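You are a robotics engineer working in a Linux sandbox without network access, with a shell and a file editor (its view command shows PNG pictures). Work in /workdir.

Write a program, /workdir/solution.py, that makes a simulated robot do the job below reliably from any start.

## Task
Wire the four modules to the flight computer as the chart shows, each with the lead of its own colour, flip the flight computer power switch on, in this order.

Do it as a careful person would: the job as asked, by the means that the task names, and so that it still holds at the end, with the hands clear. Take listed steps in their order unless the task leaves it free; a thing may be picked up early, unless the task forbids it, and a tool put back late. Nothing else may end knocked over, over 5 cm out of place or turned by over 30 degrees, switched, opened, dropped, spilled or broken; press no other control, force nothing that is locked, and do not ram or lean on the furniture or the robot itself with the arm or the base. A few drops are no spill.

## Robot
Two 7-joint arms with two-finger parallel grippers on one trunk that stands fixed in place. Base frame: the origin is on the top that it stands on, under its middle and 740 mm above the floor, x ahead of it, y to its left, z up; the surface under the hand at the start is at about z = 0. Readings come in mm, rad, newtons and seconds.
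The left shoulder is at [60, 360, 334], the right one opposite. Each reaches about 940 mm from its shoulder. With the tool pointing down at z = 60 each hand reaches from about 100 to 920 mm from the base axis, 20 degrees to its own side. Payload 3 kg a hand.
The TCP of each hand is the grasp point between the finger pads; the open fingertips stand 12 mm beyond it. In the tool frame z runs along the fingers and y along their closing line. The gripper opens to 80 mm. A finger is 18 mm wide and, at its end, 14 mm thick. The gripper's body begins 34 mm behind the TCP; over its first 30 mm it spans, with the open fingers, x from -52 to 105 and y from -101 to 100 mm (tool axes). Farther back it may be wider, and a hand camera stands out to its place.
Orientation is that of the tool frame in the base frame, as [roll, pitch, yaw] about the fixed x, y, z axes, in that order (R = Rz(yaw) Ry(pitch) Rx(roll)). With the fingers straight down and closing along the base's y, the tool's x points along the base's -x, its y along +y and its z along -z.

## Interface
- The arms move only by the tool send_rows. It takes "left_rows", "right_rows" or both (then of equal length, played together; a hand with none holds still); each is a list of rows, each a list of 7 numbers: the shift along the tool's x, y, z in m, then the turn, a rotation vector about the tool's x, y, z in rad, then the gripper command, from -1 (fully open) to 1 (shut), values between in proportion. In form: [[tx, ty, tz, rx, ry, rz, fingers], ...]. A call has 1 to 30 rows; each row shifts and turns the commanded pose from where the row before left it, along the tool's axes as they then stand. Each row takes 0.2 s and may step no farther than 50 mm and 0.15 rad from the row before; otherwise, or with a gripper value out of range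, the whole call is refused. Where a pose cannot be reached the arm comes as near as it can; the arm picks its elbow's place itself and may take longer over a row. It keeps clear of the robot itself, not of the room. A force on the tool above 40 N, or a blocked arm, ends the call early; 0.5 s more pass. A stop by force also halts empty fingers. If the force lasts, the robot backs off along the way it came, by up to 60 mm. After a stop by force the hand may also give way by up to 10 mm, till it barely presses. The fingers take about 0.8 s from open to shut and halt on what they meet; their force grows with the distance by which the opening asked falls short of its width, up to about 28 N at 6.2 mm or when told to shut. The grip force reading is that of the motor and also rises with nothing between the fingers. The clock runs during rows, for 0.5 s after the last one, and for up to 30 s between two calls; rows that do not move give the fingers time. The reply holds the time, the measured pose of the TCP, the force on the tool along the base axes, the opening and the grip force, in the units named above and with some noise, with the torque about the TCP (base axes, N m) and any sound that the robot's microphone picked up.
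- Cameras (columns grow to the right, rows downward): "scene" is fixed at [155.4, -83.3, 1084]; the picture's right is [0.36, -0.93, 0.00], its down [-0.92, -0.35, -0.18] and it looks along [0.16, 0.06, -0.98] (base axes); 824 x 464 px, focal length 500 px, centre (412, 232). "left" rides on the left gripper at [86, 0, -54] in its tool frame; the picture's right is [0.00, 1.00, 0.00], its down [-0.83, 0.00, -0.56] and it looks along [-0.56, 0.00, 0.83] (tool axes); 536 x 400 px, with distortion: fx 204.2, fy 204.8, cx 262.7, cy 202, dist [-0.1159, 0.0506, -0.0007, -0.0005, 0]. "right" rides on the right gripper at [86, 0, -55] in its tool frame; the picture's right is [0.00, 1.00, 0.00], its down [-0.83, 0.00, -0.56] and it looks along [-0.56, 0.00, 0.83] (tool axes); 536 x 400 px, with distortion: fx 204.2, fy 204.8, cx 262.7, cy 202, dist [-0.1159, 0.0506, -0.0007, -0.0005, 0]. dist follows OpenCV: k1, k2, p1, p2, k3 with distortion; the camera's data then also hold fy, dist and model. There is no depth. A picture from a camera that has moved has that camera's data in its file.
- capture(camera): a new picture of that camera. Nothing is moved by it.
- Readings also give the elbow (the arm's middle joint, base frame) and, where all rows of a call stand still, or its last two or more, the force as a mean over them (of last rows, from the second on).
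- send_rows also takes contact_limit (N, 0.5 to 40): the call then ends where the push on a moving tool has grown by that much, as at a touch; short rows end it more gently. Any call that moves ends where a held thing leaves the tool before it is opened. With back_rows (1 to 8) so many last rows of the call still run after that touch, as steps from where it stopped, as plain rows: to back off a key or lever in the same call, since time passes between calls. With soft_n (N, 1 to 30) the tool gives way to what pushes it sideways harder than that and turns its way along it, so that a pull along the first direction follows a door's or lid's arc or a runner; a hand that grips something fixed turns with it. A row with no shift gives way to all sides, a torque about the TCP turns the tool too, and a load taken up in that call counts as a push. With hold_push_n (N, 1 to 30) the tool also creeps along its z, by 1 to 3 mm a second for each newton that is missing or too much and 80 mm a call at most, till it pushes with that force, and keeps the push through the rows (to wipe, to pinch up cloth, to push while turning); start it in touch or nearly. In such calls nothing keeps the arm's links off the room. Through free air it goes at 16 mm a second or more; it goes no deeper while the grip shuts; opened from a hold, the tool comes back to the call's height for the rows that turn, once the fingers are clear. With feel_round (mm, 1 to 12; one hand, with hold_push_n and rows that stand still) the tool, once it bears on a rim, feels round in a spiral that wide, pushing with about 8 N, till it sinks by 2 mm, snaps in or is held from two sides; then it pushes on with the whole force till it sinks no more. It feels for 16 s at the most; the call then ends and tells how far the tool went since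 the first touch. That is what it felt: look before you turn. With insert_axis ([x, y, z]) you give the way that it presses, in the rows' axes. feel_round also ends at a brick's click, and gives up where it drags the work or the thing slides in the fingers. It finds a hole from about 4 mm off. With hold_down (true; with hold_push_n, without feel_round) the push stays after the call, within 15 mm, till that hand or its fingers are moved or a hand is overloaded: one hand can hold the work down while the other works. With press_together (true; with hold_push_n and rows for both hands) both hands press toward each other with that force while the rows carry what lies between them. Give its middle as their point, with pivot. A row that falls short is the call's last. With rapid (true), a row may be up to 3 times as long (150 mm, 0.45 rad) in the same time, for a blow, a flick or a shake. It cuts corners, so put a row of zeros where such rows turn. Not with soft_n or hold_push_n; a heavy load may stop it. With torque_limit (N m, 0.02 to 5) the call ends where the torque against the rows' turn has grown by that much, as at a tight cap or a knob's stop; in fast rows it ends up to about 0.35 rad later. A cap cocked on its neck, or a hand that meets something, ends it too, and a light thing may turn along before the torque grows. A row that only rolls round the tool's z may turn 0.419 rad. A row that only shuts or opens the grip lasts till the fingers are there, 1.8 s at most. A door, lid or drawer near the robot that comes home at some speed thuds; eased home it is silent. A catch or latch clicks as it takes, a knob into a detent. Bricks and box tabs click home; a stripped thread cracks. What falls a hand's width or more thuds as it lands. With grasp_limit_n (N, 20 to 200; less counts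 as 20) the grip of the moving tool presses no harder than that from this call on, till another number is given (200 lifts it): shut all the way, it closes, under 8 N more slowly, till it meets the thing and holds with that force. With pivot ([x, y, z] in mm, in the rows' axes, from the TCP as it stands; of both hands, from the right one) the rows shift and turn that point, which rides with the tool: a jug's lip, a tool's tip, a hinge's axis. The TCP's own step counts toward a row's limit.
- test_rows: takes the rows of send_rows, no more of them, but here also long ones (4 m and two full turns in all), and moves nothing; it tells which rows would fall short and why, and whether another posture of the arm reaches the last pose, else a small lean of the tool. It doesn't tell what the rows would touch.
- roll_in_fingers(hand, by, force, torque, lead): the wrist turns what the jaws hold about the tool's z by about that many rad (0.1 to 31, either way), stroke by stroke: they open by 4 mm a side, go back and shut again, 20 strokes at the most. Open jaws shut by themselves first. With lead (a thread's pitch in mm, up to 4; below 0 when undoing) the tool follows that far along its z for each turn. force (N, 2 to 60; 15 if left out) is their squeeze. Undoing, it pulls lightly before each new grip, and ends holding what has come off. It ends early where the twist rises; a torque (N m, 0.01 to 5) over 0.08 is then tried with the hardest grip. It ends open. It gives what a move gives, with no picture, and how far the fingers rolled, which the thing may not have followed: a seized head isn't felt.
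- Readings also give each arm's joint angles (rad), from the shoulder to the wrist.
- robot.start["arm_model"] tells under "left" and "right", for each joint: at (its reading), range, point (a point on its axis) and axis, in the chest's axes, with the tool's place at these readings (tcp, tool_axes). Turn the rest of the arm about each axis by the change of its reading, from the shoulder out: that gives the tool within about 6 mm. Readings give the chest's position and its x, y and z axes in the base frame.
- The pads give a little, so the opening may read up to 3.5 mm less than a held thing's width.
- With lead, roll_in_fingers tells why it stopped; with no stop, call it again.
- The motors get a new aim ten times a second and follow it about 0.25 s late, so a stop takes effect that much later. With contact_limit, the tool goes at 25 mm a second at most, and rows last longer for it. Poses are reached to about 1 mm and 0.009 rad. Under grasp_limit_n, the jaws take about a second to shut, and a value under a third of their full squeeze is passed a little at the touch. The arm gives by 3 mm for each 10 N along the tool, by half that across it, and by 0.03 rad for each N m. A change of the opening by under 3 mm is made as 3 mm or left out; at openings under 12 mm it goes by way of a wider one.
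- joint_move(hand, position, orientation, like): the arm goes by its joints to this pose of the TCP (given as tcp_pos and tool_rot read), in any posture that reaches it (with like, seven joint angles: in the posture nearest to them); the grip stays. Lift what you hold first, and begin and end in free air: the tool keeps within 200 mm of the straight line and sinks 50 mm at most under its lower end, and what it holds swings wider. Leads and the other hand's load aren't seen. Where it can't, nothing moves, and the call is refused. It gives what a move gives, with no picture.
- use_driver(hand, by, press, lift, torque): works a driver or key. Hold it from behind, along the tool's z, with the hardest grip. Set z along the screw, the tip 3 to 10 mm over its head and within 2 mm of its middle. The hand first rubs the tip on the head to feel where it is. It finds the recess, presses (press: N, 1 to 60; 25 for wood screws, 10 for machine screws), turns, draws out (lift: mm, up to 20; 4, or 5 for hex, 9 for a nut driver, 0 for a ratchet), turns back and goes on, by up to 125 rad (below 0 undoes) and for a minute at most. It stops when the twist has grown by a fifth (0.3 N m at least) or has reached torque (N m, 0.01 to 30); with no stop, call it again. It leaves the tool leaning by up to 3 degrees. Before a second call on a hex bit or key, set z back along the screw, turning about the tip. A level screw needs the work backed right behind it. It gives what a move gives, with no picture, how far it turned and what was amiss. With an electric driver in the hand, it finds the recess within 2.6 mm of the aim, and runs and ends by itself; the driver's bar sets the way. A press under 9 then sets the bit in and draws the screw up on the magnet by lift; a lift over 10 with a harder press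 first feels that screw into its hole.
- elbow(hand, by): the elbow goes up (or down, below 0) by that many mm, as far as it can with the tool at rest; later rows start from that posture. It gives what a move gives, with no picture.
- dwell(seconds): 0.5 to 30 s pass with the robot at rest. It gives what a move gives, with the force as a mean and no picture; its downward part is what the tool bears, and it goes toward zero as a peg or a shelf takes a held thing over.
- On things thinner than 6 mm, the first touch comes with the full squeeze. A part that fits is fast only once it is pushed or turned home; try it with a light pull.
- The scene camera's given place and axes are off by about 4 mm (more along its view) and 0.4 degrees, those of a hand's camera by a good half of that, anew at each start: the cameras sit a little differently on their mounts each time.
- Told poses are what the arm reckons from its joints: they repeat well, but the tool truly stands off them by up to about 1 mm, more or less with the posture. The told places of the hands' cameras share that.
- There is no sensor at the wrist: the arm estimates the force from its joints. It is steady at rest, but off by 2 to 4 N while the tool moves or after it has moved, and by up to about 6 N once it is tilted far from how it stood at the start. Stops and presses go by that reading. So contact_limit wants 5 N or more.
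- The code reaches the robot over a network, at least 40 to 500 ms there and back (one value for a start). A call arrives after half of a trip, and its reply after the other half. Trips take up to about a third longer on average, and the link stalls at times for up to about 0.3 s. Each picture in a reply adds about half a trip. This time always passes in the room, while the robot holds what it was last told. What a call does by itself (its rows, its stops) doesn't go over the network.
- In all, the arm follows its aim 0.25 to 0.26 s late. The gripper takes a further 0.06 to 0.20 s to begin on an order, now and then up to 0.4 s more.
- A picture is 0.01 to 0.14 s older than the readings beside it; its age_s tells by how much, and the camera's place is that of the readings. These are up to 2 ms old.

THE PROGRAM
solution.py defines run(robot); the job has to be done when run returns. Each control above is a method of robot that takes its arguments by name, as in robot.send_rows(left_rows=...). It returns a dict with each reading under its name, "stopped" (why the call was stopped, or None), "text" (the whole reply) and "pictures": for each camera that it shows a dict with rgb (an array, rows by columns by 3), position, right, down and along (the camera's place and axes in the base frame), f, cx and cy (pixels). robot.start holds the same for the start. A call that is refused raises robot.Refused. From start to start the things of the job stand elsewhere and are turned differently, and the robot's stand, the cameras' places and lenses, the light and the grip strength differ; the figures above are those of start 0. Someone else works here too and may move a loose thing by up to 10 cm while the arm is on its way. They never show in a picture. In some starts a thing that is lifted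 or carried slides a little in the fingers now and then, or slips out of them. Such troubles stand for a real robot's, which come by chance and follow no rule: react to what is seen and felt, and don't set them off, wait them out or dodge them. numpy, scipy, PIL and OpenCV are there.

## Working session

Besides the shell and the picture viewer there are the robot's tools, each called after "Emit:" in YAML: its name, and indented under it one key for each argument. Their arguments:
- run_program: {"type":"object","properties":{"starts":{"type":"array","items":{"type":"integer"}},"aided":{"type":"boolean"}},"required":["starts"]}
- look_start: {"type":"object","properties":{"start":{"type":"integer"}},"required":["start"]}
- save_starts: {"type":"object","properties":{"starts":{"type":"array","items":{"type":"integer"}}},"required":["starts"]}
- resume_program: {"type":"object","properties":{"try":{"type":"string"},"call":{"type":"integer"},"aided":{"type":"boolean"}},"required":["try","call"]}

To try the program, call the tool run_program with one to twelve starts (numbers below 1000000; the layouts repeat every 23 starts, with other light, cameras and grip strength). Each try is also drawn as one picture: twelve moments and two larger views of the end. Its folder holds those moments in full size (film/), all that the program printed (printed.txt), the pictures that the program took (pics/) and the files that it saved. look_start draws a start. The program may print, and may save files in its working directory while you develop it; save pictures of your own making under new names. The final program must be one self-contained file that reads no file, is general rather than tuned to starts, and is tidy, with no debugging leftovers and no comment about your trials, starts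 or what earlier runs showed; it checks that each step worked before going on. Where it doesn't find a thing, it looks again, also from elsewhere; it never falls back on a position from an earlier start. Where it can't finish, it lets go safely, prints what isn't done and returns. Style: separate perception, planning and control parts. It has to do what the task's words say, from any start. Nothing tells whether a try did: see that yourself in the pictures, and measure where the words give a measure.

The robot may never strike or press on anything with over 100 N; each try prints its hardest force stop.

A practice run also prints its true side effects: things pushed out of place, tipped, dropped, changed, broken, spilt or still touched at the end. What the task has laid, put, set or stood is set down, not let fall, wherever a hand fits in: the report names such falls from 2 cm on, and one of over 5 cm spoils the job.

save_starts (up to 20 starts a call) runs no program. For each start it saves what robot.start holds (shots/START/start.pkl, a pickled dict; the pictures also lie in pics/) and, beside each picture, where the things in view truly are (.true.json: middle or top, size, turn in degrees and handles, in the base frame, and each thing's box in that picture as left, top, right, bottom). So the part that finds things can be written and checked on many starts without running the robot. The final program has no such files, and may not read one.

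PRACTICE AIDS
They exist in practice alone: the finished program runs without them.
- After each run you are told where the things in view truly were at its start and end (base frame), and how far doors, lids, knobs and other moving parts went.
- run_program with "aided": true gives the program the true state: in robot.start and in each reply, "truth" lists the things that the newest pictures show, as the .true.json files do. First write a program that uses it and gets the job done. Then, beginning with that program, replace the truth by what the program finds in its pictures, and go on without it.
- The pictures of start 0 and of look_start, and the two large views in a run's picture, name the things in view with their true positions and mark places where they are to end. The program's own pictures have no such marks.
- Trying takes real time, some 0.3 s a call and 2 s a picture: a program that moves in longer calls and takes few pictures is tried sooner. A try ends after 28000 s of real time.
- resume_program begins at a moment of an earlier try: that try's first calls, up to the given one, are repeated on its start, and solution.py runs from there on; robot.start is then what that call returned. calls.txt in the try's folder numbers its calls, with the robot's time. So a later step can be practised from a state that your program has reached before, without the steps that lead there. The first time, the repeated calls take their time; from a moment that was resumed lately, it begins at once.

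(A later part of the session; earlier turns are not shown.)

View /workdir/v/a.png

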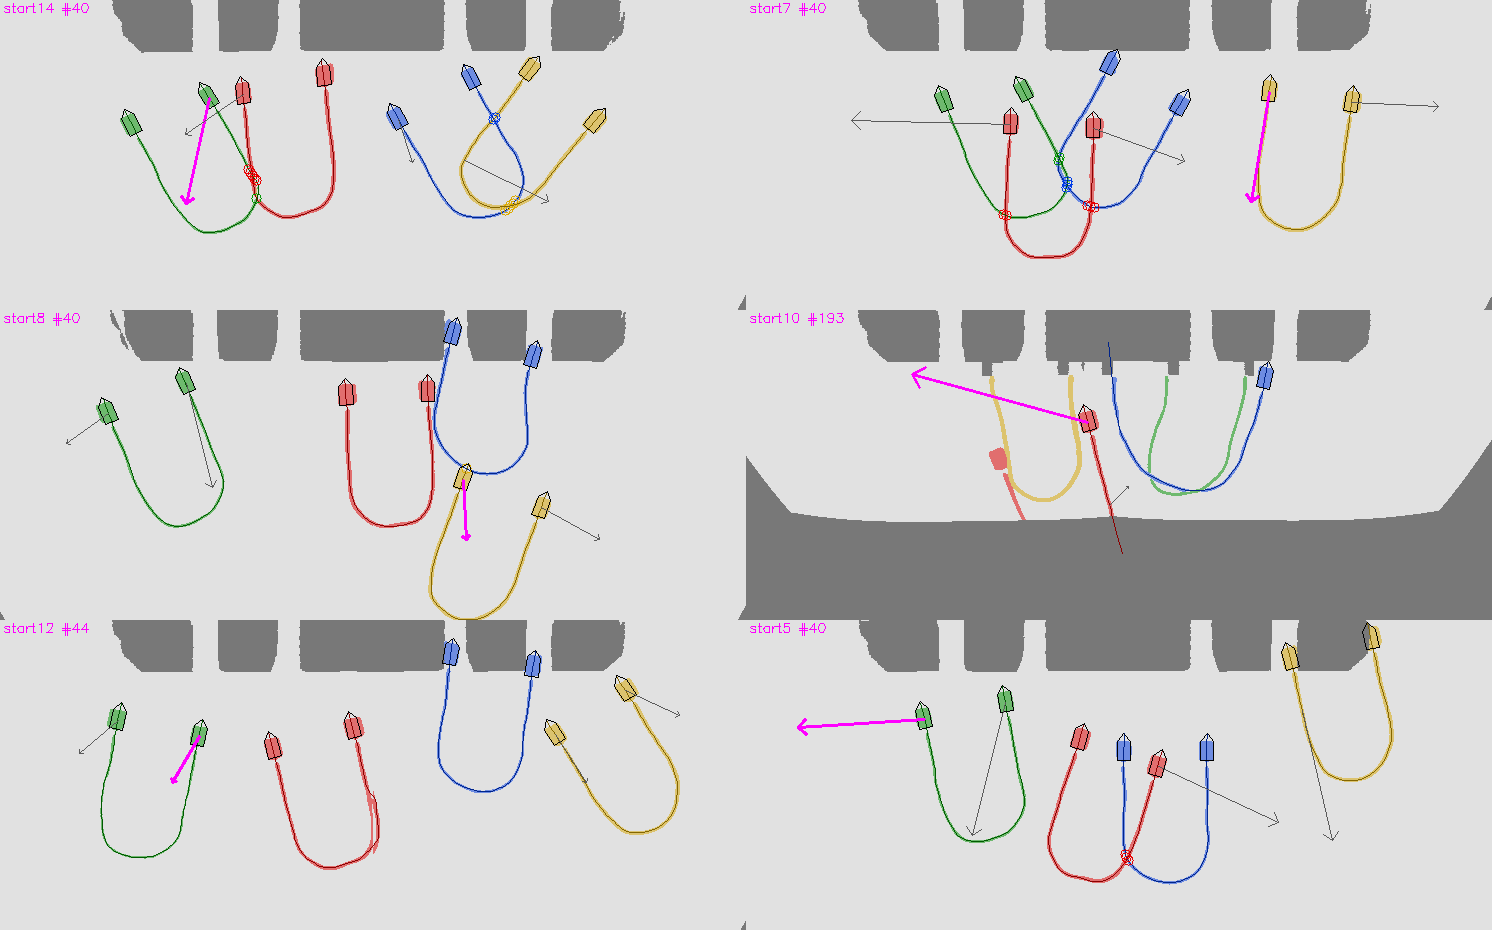

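```bash
cd /workdir && wc -l src/*.py && cat src/a_geometry.py && cat src/d_planning.py
```

```text
  121 src/a_geometry.py
  204 src/b_perception.py
  282 src/c_perception.py
  453 src/d_planning.py
  458 src/e_control.py
   38 src/x_debug.py
 1556 total
"""Wire the four modules to the flight computer as the chart shows, then switch it on.

Lengths are in mm and angles in rad.  Everything is found with the two hand cameras.
The file has four parts: geometry, perception, planning and control; run() is at its end.
"""
import itertools
from contextlib import suppress
from dataclasses import dataclass, replace
from functools import lru_cache

import cv2
import numpy as np
from scipy.ndimage import distance_transform_edt, map_coordinates
from scipy.optimize import least_squares
from scipy.spatial import ConvexHull, KDTree
from scipy.spatial.distance import cdist
from scipy.spatial.transform import Rotation

# =============================================================================================
# Geometry: frames, and the dimensions of the hand and of the parts
# =============================================================================================


class Frame:
    """A rigid pose.  Calling it maps points from its own axes to those of its parent."""

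    def __init__(self, p=(0, 0, 0), R=np.eye(3)):
        self.p, self.R = np.array(p, float), np.array(R, float)

    def __call__(self, points):
        return np.asarray(points, float) @ self.R.T + self.p

    def __matmul__(self, other):
        return Frame(self(other.p), self.R @ other.R)

    @property
    def inv(self):
        return Frame(-self.R.T @ self.p, self.R.T)

    @property
    def yaw(self):
        return np.arctan2(-self.R[0, 1], self.R[1, 1])

    def nudged(self, twist):
        """This pose shifted by twist[:3] and turned by twist[3:], both in its own axes."""
        return self @ Frame(twist[:3], Rotation.from_rotvec(twist[3:]).as_matrix())

    def shifted(self, by):
        """This pose shifted along its parent's axes."""
        return Frame(self.p + by, self.R)

    def at_height(self, z):
        return Frame((*self.p[:2], z), self.R)


def level(p, yaw=0.0):
    """An upright frame at p whose x axis has the given heading."""
    return Frame(p, Rotation.from_euler('z', yaw).as_matrix())


def hand(p, yaw=0.0, lean=0.0):
    """A tool pose with the fingers down, the camera behind and the fingertips leaning ahead."""
    return Frame(p, Rotation.from_euler('ZY', (yaw, -lean)).as_matrix() @ np.diag([-1.0, 1.0, -1.0]))


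def box(x, y, z):
    """The corners of a box, from its ranges along the axes."""
    return np.array(list(itertools.product(x, y, z)), float)


def wrap(angle):
    return (angle + np.pi) % (2 * np.pi) - np.pi


# The left arm; the right one is its mirror image.
SHOULDER = np.array([60.0, 360.0, 334.0])
WRIST_BEHIND, WRIST_INWARD = 207.0, 88.0    # from the TCP along the tool, and from there toward the shoulder
EASY_REACH = (255.0, 640.0)                 # from the shoulder to the wrist

# The hand, in the tool frame.
FULL_OPENING = 80.0
FINGERTIP = 12.0                    # how far the fingertips stand beyond the TCP
FINGER_HALF_WIDTH = 9.0
FINGER_THICKNESS = 14.0
PALM = box((-31, 31), (-101, 101), (-100, -34))
HAND_FITTINGS = [box((-52, -31), (-35, 35), (-100, -40)), box((31, 105), (-22, 22), (-100, -46))]


def finger_parts(opening):
    """The corners of the convex pieces that make up both fingers."""
    w = opening / 2
    tip = box((-9, 9), (w, w + FINGER_THICKNESS), (-6, FINGERTIP))
    link = np.r_[box((-9, 9), (w + 4, w + 16), (-5,)), box((-12, 12), (w + 17, w + 37), (-25, -36))]
    return [part * (1, sign, 1) for part in (tip, link) for sign in (1, -1)]


# A plug, in a frame at the middle of its body with x toward its nose.
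PLUG_HALF = np.array([14.0, 10.0, 7.0])
PLUG_CHAMFER = 1.5
PLUG_BODY = np.concatenate([box(*np.outer(PLUG_HALF - PLUG_CHAMFER * (1 - axis), (-1, 1))) for axis in np.eye(3)])
NOSE_TIP = 23.0
BOOT_END = -24.0
PLUG_BOOT = np.r_[box((-14,), (-4, 4), (-4, 4)), box((BOOT_END,), (-3, 3), (-3, 3))]
CABLE_RADIUS = 2.0
CABLE_LENGTH = 425.0                # from boot to boot

# The rig, in a frame on the table under the middle of the computer's front, with x into it.
PORTS = 'ABCDEF'
PORT_Y = np.linspace(80.0, -80.0, len(PORTS))
SOCKET_Z = 24.0
COMPUTER = box((0, 78), (-101, 101), (0, 51))
COMPUTER_TOP = [box((29, 78), (-23, 90), (50, 60)), box((33, 67), (-78, -62), (50, 84))]    # fins, switch
SWITCH_PIVOT_X = 50.0
FRONT_LABEL_Z, FRONT_LABEL_SIZE = 41.0, (13.0, 13.0)
TOP_LABEL_X, TOP_LABEL_Z, TOP_LABEL_SIZE = 9.5, 50.3, (14.0, 14.0)
MODULE_LABEL_Z, MODULE_LABEL_SIZE = 39.0, (44.0, 9.0)
MODULE = box((0, 58), (-35, 35), (0, 48))
MODULE_TOP = {'red': box((5, 54), (-25, 25), (48, 81)),          # lidar
              'yellow': box((39, 53), (-27, -13), (48, 128)),    # antenna
              'green': box((27, 49), (-32, 32), (48, 63)),       # camera
              'blue': box((3, 55), (-27, 27), (48, 63))}         # receiver


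# =============================================================================================
# Planning
# =============================================================================================

CARRY_Z = 58.0          # the hand's height with a plug: over the leads, yet a short way to fall
CARRY_LEAN = -0.2       # so the camera sees the held plug against the table
STAND_OFF = 100.0       # how far before the rig a plug is carried
CLEARANCE = 4.0         # the least gap between the hand and the rig
CAUGHT_DEPTH = -15.0    # a plug that lies deeper reaches in between the modules
WORTH_CLEARING = 70.0   # the least gain for which a lead is laid aside
MOST_CLEARING = 26      # after so many moves, the leads are wired as they lie


@dataclass
class Socket:
    name: str
    colour: str
    y: float
    on_module: bool
    filled: bool = False

    @property
    def seat(self):
        """The pose, in the rig's frame, of a plug that is home."""
        return Frame((-PLUG_HALF[0], self.y, SOCKET_Z))


def filled_box(corners, step):
    """Points on the faces of the box round these corners."""
    low, high = corners.min(0), corners.max(0)
    points = box(*[np.linspace(a, b, int((b - a) / step) + 2) for a, b in zip(low, high)])
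    return points[(np.isclose(points, low) | np.isclose(points, high)).any(1)]


@lru_cache
def hand_points(opening):
    fingers = finger_parts(opening)
    return np.concatenate([filled_box(part, 10) for part in [PALM] + HAND_FITTINGS]
                          + [filled_box(tip, 5) for tip in fingers[:2]] + fingers)


@dataclass
class Rig:
    frame: Frame
    sockets: list

    def pair(self, colour):
        return sorted((socket for socket in self.sockets if socket.colour == colour), key=lambda socket: socket.y)

    def span(self, colour):
        return np.ptp([socket.y for socket in self.pair(colour)])

    def seats(self, colour):
        """The poses of the plugs of this colour that are home."""
        return [self.frame @ socket.seat for socket in self.pair(colour) if socket.filled]

    def tails(self, colour):
        """Where the cable leaves each of them."""
        return [seat((BOOT_END, 0, 0))[:2] for seat in self.seats(colour)]

    def unwired(self):
        """The colours still to be wired.  Taut leads go first: they end close to the rig, out of the way."""
        return sorted((colour for colour in COLOURS if len(self.seats(colour)) < 2), key=self.span, reverse=True)

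    def depth(self, point):
        """How far a point lies beyond the rig's front line."""
        return self.frame.inv((*point[:2], 0))[0]

    def boxes(self):
        """The solids of the rig and of the plugs that are home, in the rig's frame."""
        parts = [COMPUTER] + COMPUTER_TOP
        for socket in self.sockets:
            if socket.on_module:
                parts += [part + (0, socket.y, 0) for part in (MODULE, MODULE_TOP[socket.colour])]
            if socket.filled:
                parts.append(socket.seat(box(*np.outer(PLUG_HALF, (-1, 1)))))
        return parts

    def solids(self):
        return [self.frame(part) for part in self.boxes()]

    def modules(self):
        return {s.colour: [self.frame(MODULE + (0, s.y, 0))] for s in self.sockets if s.on_module}

    def clears(self, tools, opening, gap=CLEARANCE):
        """Does the hand keep clear of the rig at all of these poses?"""
        points = self.frame.inv(np.concatenate([tool(hand_points(opening)) for tool in tools]))
        points = points[points[:, 0] > -2 * PLUG_HALF[0] - gap]
        outside = [np.maximum(part.min(0) - points, points - part.max(0)) for part in self.boxes()]
        return bool((np.linalg.norm(np.maximum(outside, 0), axis=-1) > gap).all())


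def strain(sign, tools):
    """The cost of leaving the easy reach of the left (1) or right (-1) arm on the way through these poses."""
    wrists = np.array([tool((0, 0, -WRIST_BEHIND)) for tool in tools]) - SHOULDER * (1, sign, 1)
    wrists = np.concatenate([wrists[:1], *np.linspace(wrists[:-1], wrists[1:], 8)])
    reach = np.hypot(np.hypot(wrists[:, 0], wrists[:, 1]) - WRIST_INWARD, wrists[:, 2])
    excess = max(EASY_REACH[0] - reach.min(), reach.max() - EASY_REACH[1], 0)
    return 1.5 * excess + 10 * max(excess - 33, 0) + 0.05 * max(-sign * tools[-1].p[1], 0)


def approach(tool):
    """The way down to a low tool pose.  It begins far enough out for the arm to pass its own shoulder."""
    x, y = tool.p[:2]
    return [hand((max(x, 400), y, 160), tool.yaw), hand((x, y, 75), tool.yaw, CARRY_LEAN / 2)]


def lift_path(rig, tool):
    """The way of the hand up from a plug that it has taken, and back from the rig."""
    lifted = tool.at_height(CARRY_Z)
    back = lifted.shifted(rig.frame.R[:, 0] * min(-STAND_OFF - rig.depth(tool.p), 0))
    return [lifted, hand(back.p, tool.yaw, CARRY_LEAN)]


def carry_path(rig, tool, y):
    """The way on to the place before the rig at y.  A long one tows the other plug, so it goes behind the wired leads."""
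    start = rig.frame.inv(tool.p)[1]
    places = [(-STAND_OFF, y)]
    if abs(y - start) > 330 and any(s.filled and (s.y - y) * (s.y - start) < 0 for s in rig.sockets):
        places.insert(0, (-2 * STAND_OFF, 0.4 * start + 0.6 * y))
    return lift_path(rig, tool) + [rig.frame @ hand((*place, CARRY_Z), lean=CARRY_LEAN) for place in places]


@dataclass
class Grip:
    """A way to hold a plug."""
    back: float         # the pads' middle lies so far behind the plug's
    floor: float        # the fingertips stay so far above the plug's underside
    opening: float      # for coming and going
    widths: tuple       # what the opening reads when the hold is right
    play: tuple         # how far the held plug may be from where it is meant, as a twist
    lean: float = 0.0

    @property
    def tool(self):
        """The tool's pose in the plug's frame."""
        above_tips = FINGERTIP * np.cos(self.lean) + FINGER_HALF_WIDTH * abs(np.sin(self.lean))
        x = -self.back - (above_tips - 4) * np.tan(self.lean)
        return hand((x, 0, self.floor + above_tips - PLUG_HALF[2]), lean=self.lean)


BY_BODY = Grip(8.0, 5.2, 31.0, (17.5, 20.3), (2.0, 0.3, 0.8, 0.005, 0.012, 0.01))
BY_BOOT = Grip(24.3, 2.8, 17.0, (3.8, 7.6), (2.0, 0.6, 0.6, 0.02, 0.02, 0.04))


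def body_grips(*leans):
    return [replace(BY_BODY, lean=lean) for lean in leans]


def grips_for(rig, socket):
    """The grips with which a plug goes into this socket; by its boot where a neighbour leaves no room."""
    pushed = rig.frame @ socket.seat.shifted((2, 0, 0))
    return [grip for grip in body_grips(0, 0.14, 0.28) if rig.clears([pushed @ grip.tool], grip.opening)] or [BY_BOOT]


class Room:
    """The free room on the table round one lead."""

    def __init__(self, table, rig, colour):
        self.rig, self.colour = rig, colour
        others = [c for c in COLOURS if c != colour]
        self.to_cables = table.distance_to(np.any([table.tints[c] > 0.85 for c in others], axis=0))
        self.to_plugs = table.distance_to(np.any([table.thick[c] for c in others], axis=0))

    @staticmethod
    def footprint(tool, opening):
        """Points of the table that the fingers stand on or sweep as they close."""
        reach = opening / 2 + FINGER_THICKNESS
        return tool(box(np.linspace(-9, 9, 5), np.linspace(-reach, reach, 15), (FINGERTIP,)))

    def suits(self, pose, grip):
        """Can a plug that lies here be taken with this grip?"""
        tool = pose @ grip.tool
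        fingers = self.footprint(tool, grip.opening)
        return (self.to_plugs(fingers).min() > 2
                and self.to_cables(pose(box((-12, -6, 0, 6, 12), (-6, 0, 6), (0,)))).min() > 2
                and (grip.floor > 2 * CABLE_RADIUS or self.to_cables(fingers).min() > 1.5)
                and self.rig.clears([tool, approach(tool)[-1]], grip.opening))

    def crowding(self, pose):
        """The cost of a plug's lying here: 0 with room all round."""
        tool = pose @ BY_BODY.tool
        points = np.r_[self.footprint(tool, BY_BODY.opening), pose(box((-30, 22), (-8, 8), (0,)))]
        palm = self.rig.frame.inv(tool(PALM))[:, 0].max()
        return (3 * max(12 - self.to_cables(points).min(), 0) + 4 * max(18 - self.to_plugs(points).min(), 0)
                + 4 * max(palm + 22, 0))

    def within_tether(self, point, used=0.0):
        """Does the cable, less a used length, reach this point from the plug that is home?"""
        return all(np.linalg.norm(point[:2] - tail) < CABLE_LENGTH - used for tail in self.rig.tails(self.colour))

    def overtaking(self, lead, socket, point):
        """How far the start of the lead, brought to this point, has passed its other end: that twists it."""
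        side = 1 if socket is self.rig.pair(self.colour)[1] else -1
        return np.maximum(50 - side * (point[..., :2] - lead.cable[-1]) @ self.rig.frame.R[:2, 1], 0)

    def unfitness(self, spot, grip):
        """The cost of setting a plug down here.  Its cable turns it, so it has to suit at the headings nearby too."""
        return self.crowding(spot) + 40 * sum(not self.suits(spot @ level((0, 0, 0), yaw), grip) for yaw in (-0.5, 0, 0.5))

    def spot(self, socket, used):
        """A free place near this socket to set a plug down, from where an arm can put it in."""
        frame, grip = self.rig.frame, grips_for(self.rig, socket)[0]
        spots = [frame @ Frame((x, socket.y + y, PLUG_HALF[2]))
                 for x in np.arange(-236, -65, 12) for y in np.arange(-144, 145, 12)]

        def cost(spot):
            tools = [spot @ grip.tool, approach(spot @ grip.tool)[-1], frame @ socket.seat @ grip.tool]
            return (0.25 * np.linalg.norm(spot.p - frame((-90, socket.y, 0))) + min(strain(sign, tools) for sign in (1, -1))
                    + 1e3 * (not self.within_tether(spot.p, 50))
                    + 80 * sum(np.linalg.norm(spot.p - old.p) < 30 for old in used))

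        best = sorted(spots, key=lambda spot: cost(spot) + self.crowding(spot))[:60]
        return min(best, key=lambda spot: cost(spot) + self.unfitness(spot, grip))


def crossings(lines, other):
    """How often each of the lines crosses the other one."""
    def straddles(a, b):
        normals = np.diff(a, axis=-2)[..., ::-1] * (1, -1)
        sides = normals @ np.swapaxes(b, -1, -2) > (normals * a[..., :-1, :]).sum(-1, keepdims=True)
        return sides[..., 1:] != sides[..., :-1]

    return (straddles(lines, other) & np.swapaxes(straddles(other, lines), -1, -2)).sum((-1, -2))


class Layout:
    """How the loose leads, given in the order of their wiring, are in each other's way.

    A lead that is pulled from under another takes that along or pulls its plugs out.  So the leads are
    first laid apart, the uppermost first, and none is left where an earlier one will come to lie."""
    MARGIN = 35.0

    def __init__(self, rig, leads):
        self.rig, self.leads = rig, leads

    def sweep(self, colour):
        """The part of the table that a lead passes over as it is wired, as the half-planes that bound it."""
        low, high = (socket.y for socket in self.rig.pair(colour))
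        sag, angles = 0.44 * np.sqrt(max(CABLE_LENGTH ** 2 - (high - low) ** 2, 0)), np.linspace(0, np.pi, 9)
        bow = np.c_[-38 - sag * np.sin(angles), (high + low + (high - low + 20) * np.cos(angles)) / 2, 0 * angles]
        corners = self.rig.frame(np.r_[bow, bow * (0, 1, 0)])[:, :2]
        return ConvexHull(np.r_[corners, self.leads[colour].line]).equations

    def mess(self, colour, lines):
        """The cost of this lead's lying along each of these lines."""
        own, order = self.leads[colour], list(self.leads)
        lines = lines[:, np.linspace(0, lines.shape[1] - 1, 32).round().astype(int)]
        local = (lines - self.rig.frame.p[:2]) @ self.rig.frame.R[:2, :2]
        cost = 2 * np.maximum(np.abs(local[..., 1]) - 550, 0).max(1) + 0.5 * np.maximum(-340 - local[..., 0], 0).max(1)
        depth = np.zeros(lines.shape[:2])
        for other_colour, other in self.leads.items():
            if other_colour != colour:
                count = crossings(lines, other.line[::2])
                passes_under = np.count_nonzero(np.diff(own.lies_under(other).astype(int), prepend=0) > 0)
                count = np.where(count < min(passes_under, 2), count + 2, count)
                nearness = np.maximum(25 - KDTree(other.line).query(lines)[0], 0)
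                cost += 150 * count + 0.4 * nearness.sum(1) + 2 * nearness[:, [1, -2]].sum(1)
            if order.index(other_colour) < order.index(colour):
                planes = self.sweep(other_colour)
                depth = np.maximum(depth, self.MARGIN - (lines @ planes[:, :2].T + planes[:, 2]).max(-1))
        return cost + 3 * np.minimum(depth, 80).max(1) + 0.25 * depth.sum(1)

    def free_part(self, colour, lead):
        """How many points of the lead's line come before it first passes under another lead; None if it never does."""
        under = [np.argmax(mask) for mask in (lead.lies_under(other) for c, other in self.leads.items() if c != colour)
                 if mask.any()]
        return min(under) + 4 if under else None

    def gains(self, colour, lead, places):
        """How much less of a mess the lead is with its first plug moved to each of these places.

        Either the cable swings round a point of it, or, if it is free, the other plug follows in a second move."""
        line, free = lead.line, self.free_part(colour, lead)
        hinge = min(free or len(line), len(line) * 3 // 4)
        shifts = (places - lead.head)[:, None]
        swung = line + shifts * np.clip((hinge - np.arange(len(line))) / (hinge - 2), 0, 1)[:, None]
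        span, span_now = (np.linalg.norm(p - line[hinge], axis=-1) for p in (places, lead.head))
        after = np.where((span > 0.6 * span_now) & (span < CABLE_STEP * hinge + 25), self.mess(colour, swung), np.inf)
        if free is None:
            after = np.minimum(after, self.mess(colour, line + shifts) + 100)
        return self.mess(colour, line[None]) - after


@dataclass
class Move:
    colour: str
    cost: float
    sign: int               # which arm
    tools: list             # the poses that it has to reach
    start: Frame


@dataclass
class Carry(Move):
    """Take a plug and put it into a socket; with no socket, or failing that, set it down on a spot."""
    grip: Grip
    socket: Socket
    spot: Frame


@dataclass
class Drag(Move):
    """Pinch a cable and draw it along, and its plug with it."""
    end: Frame


def pairings(rig, lead, colour):
    """The lead as seen from each loose end, with that end's socket; the left end takes the left socket."""
    if rig.seats(colour):
        return [(lead.reversed(), socket) for socket in rig.pair(colour) if not socket.filled]
    return list(zip(sorted((lead, lead.reversed()), key=lambda lead: lead.cable[0] @ rig.frame.R[:2, 1]), rig.pair(colour)))


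def takes(room, lead, grips):
    """Those of the grips with which the first plug of the lead can be taken."""
    plug = lead.plugs[0]
    return [grip for grip in grips if plug and not plug.on_side and room.suits(plug.level, grip)]


def plan_set_downs(room, lead, spots):
    """The ways to lay the lead's first plug on one of these spots, which come with their costs."""
    for grip, sign in itertools.product(takes(room, lead, body_grips(0, 0.28, -0.28)), (1, -1)):
        pose = lead.plugs[0].level
        there = approach(pose @ grip.tool) + [pose @ grip.tool] + lift_path(room.rig, pose @ grip.tool)
        moves = []
        for cost, spot in spots:
            tools = there + [(spot @ grip.tool).at_height(CARRY_Z), spot @ grip.tool]
            cost += 100 + 30 * abs(grip.lean) + strain(sign, tools) + 1e3 * (not room.rig.clears(tools[-1:], grip.opening))
            moves.append(Carry(room.colour, cost, sign, tools, pose, grip, None, spot))
        yield from sorted(moves, key=lambda move: move.cost)[:1]


def plan_carries(room, lead, socket, done):
    """The ways to bring the lead's first plug to its socket, or else to a better place near that."""
    if not takes(room, lead, body_grips(0, 0.14, 0.28, -0.28) + [BY_BOOT]):
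        return
    rig, pose = room.rig, lead.plugs[0].level
    spot = room.spot(socket, [pose] + [move.start for move in done if isinstance(move, Carry)])
    towing = 0.2 * max(np.linalg.norm(lead.cable[-1] - rig.frame((-STAND_OFF, socket.y, 0))[:2]) - 0.9 * CABLE_LENGTH, 0)
    yield from plan_set_downs(room, lead, [(towing, spot)])
    for grip, sign in itertools.product(takes(room, lead, grips_for(rig, socket)), (1, -1)):
        tool = pose @ grip.tool
        tools = approach(tool) + [tool] + carry_path(rig, tool, socket.y)
        tools += [rig.frame @ socket.seat.shifted((x, 0, 0)) @ grip.tool for x in (-25, 0)]
        yield Carry(room.colour, towing + 30 * abs(grip.lean) + strain(sign, tools), sign, tools, pose, grip, socket, spot)


PINCH_OPENING = 18.0
PINCH_RELEASE = 45.0    # a bent cable stays wedged between fingers that open less
PINCH_Z = FINGERTIP + 0.6
DRAG_Z = 34.0


def trail(plug, start, end):
    """Where a plug comes to lie when its cable is drawn from start to end."""
    length = np.linalg.norm(plug - start)
    for point in np.linspace(start, end, 20):
        plug = point + (plug - point) * min(length / np.linalg.norm(plug - point), 1)
    return level((*plug, PLUG_HALF[2]), np.arctan2(*(plug - end)[::-1]))


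def plan_pinches(room, cable):
    """The best places to pinch the cable near its start: their cost, index in the cable and tool pose."""
    pinches = []
    for k in range(3, min(len(cable) - 6, 50)):
        heading = np.arctan2(*(cable[k - 2] - cable[k + 2])[::-1])
        rest = np.r_[cable[:max(k - 6, 0)], cable[k + 7:]]
        choices = []
        for turn in (0, -0.35, 0.35, np.pi, np.pi - 0.35, np.pi + 0.35):
            tool = hand((*cable[k], PINCH_Z), heading + turn)
            fingers = room.footprint(tool, PINCH_OPENING)
            free = min(room.to_cables(fingers).min(), cdist(fingers[:, :2], rest).min() - CABLE_RADIUS)
            if abs(tool.yaw) < 2.0 and free > 2 and room.rig.clears([tool], PINCH_OPENING, CLEARANCE + 3):
                cost = 1.5 * k + 12 * abs(np.sin(turn)) + 3 * max(8 - free, 0) + 3 * abs(tool.yaw)
                choices.append((cost, k, tool))
        if choices:
            pinches.append(min(choices, key=lambda pinch: pinch[0]))
    return sorted(pinches, key=lambda pinch: pinch[0])[:24:3]


def plan_drags(room, layout, lead, socket):
    """The ways to draw the lead's first plug into the open."""
    rig, plug = room.rig, lead.head
    turns = np.arange(-20, 21, 20) if rig.depth(plug) > CAUGHT_DEPTH else np.arange(-120, 121, 20)
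    for cost, index, tool in plan_pinches(room, lead.cable):
        start, goals = tool.p[:2], []
        back = np.arctan2(*(start - plug)[::-1])
        for turn, way in itertools.product(np.radians(turns), range(40, 221, 20)):
            goal = start + way * direction(back + turn)
            lies = trail(plug, start, goal)
            last = hand((*goal, DRAG_Z), tool.yaw + np.clip(wrap(lies.yaw - back - np.pi), -0.8, 0.8))
            if (rig.depth(goal) > -320 and room.within_tether(goal, CABLE_STEP * index + 20)
                    and (rig.depth(goal) < -110 or rig.clears([last.at_height(PINCH_Z)], PINCH_RELEASE))):
                goals.append((0.3 * way + 12 * wrap(lies.yaw - rig.frame.yaw) ** 2 + room.crowding(lies)
                              + 2 * max(30 - np.linalg.norm(lies.p[:2] - plug), 0)
                              + room.overtaking(lead, socket, goal), last))
        if not goals:
            continue
        weights = np.clip((index + 55 - np.arange(len(lead.line))) / 50, 0, 1)[:, None]
        mess = layout.mess(room.colour, np.array([lead.line + weights * (last.p[:2] - start) for _, last in goals]))
        mess -= layout.mess(room.colour, lead.line[None])
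        goals = sorted(((extra + 0.3 * more, last) for (extra, last), more in zip(goals, mess)), key=lambda goal: goal[0])
        for sign in (1, -1):
            drags = []
            for extra, last in goals[:30]:
                tools = approach(tool) + [tool, tool.at_height(DRAG_Z), last, approach(last)[-1]]
                drags.append(Drag(room.colour, 170 + cost + extra + strain(sign, tools), sign, tools, tool, last))
            yield min(drags, key=lambda drag: drag.cost)


def plan_clearing(room, layout, lead, socket):
    """The spots where the lead's first plug is less in the way, with their costs, which lie below zero."""
    frame = room.rig.frame
    spots = frame(box(np.arange(-265, -60, 20), np.arange(-540, 541, 20), (PLUG_HALF[2],)))
    apart = np.linalg.norm(spots[:, :2] - lead.reversed().head, axis=1)
    spots = spots[(room.overtaking(lead, socket, spots) == 0) & (apart > 70) & (apart < CABLE_LENGTH + 50)]
    if not len(spots):
        return []
    costs = 0.2 * np.linalg.norm(spots[:, :2] - lead.head, axis=1) - layout.gains(room.colour, lead, spots[:, :2])
    spots = [(costs[k], Frame(spots[k], frame.R)) for k in np.argsort(costs)[:80] if costs[k] < -WORTH_CLEARING]
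    return [(cost + room.unfitness(spot, BY_BODY), spot) for cost, spot in spots]


def plan_moves(table, rig, leads, done):
    """All moves that bring the job on, the best first; the leads come in the order of their wiring.

    Leads are laid apart before the first of them is wired.  A plug between the modules is drawn out before
    another move can jam it there.  Of two ends, one that need not pass the other is put in first."""
    layout, ranked = Layout(rig, leads), []
    for place, (colour, whole_lead) in enumerate(leads.items()):
        room, ends = Room(table, rig, colour), pairings(rig, whole_lead, colour)
        caught = [rig.depth(lead.head) > CAUGHT_DEPTH for lead, _ in ends]
        clearing = len(done) < MOST_CLEARING and len(ends) == 2 and whole_lead.whole
        spots = [plan_clearing(room, layout, lead, socket) if clearing else [] for lead, socket in ends]
        gains = [-min((cost for cost, _ in some), default=0) for some in spots]
        for (lead, socket), is_caught, own_spots, gain in zip(ends, caught, spots, gains):
            gain = max(gains) if is_caught else gain
            waits = 2000 * (any(caught) and not is_caught)
            drags = list(plan_drags(room, layout, lead, socket)) if place == 0 or gain > 0 else []
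            if gain > 0:
                ranked += [(move.cost - 400 - 0.7 * gain + waits, move) for move in drags]
                ranked += [(move.cost - 400 + waits, move) for move in plan_set_downs(room, lead, own_spots)]
            if place == 0:
                waits += 600 * (room.overtaking(lead, socket, rig.frame(socket.seat.p)) > 0 and not is_caught)
                ranked += [(move.cost + waits, move) for move in drags + list(plan_carries(room, lead, socket, done))]

    def repeats(move):
        return sum(type(old) is type(move) and np.linalg.norm(old.start.p - move.start.p) < 8 for old in done)

    return [move for _, move in sorted(ranked, key=lambda entry: entry[0] + 300 * repeats(entry[1]))]
```

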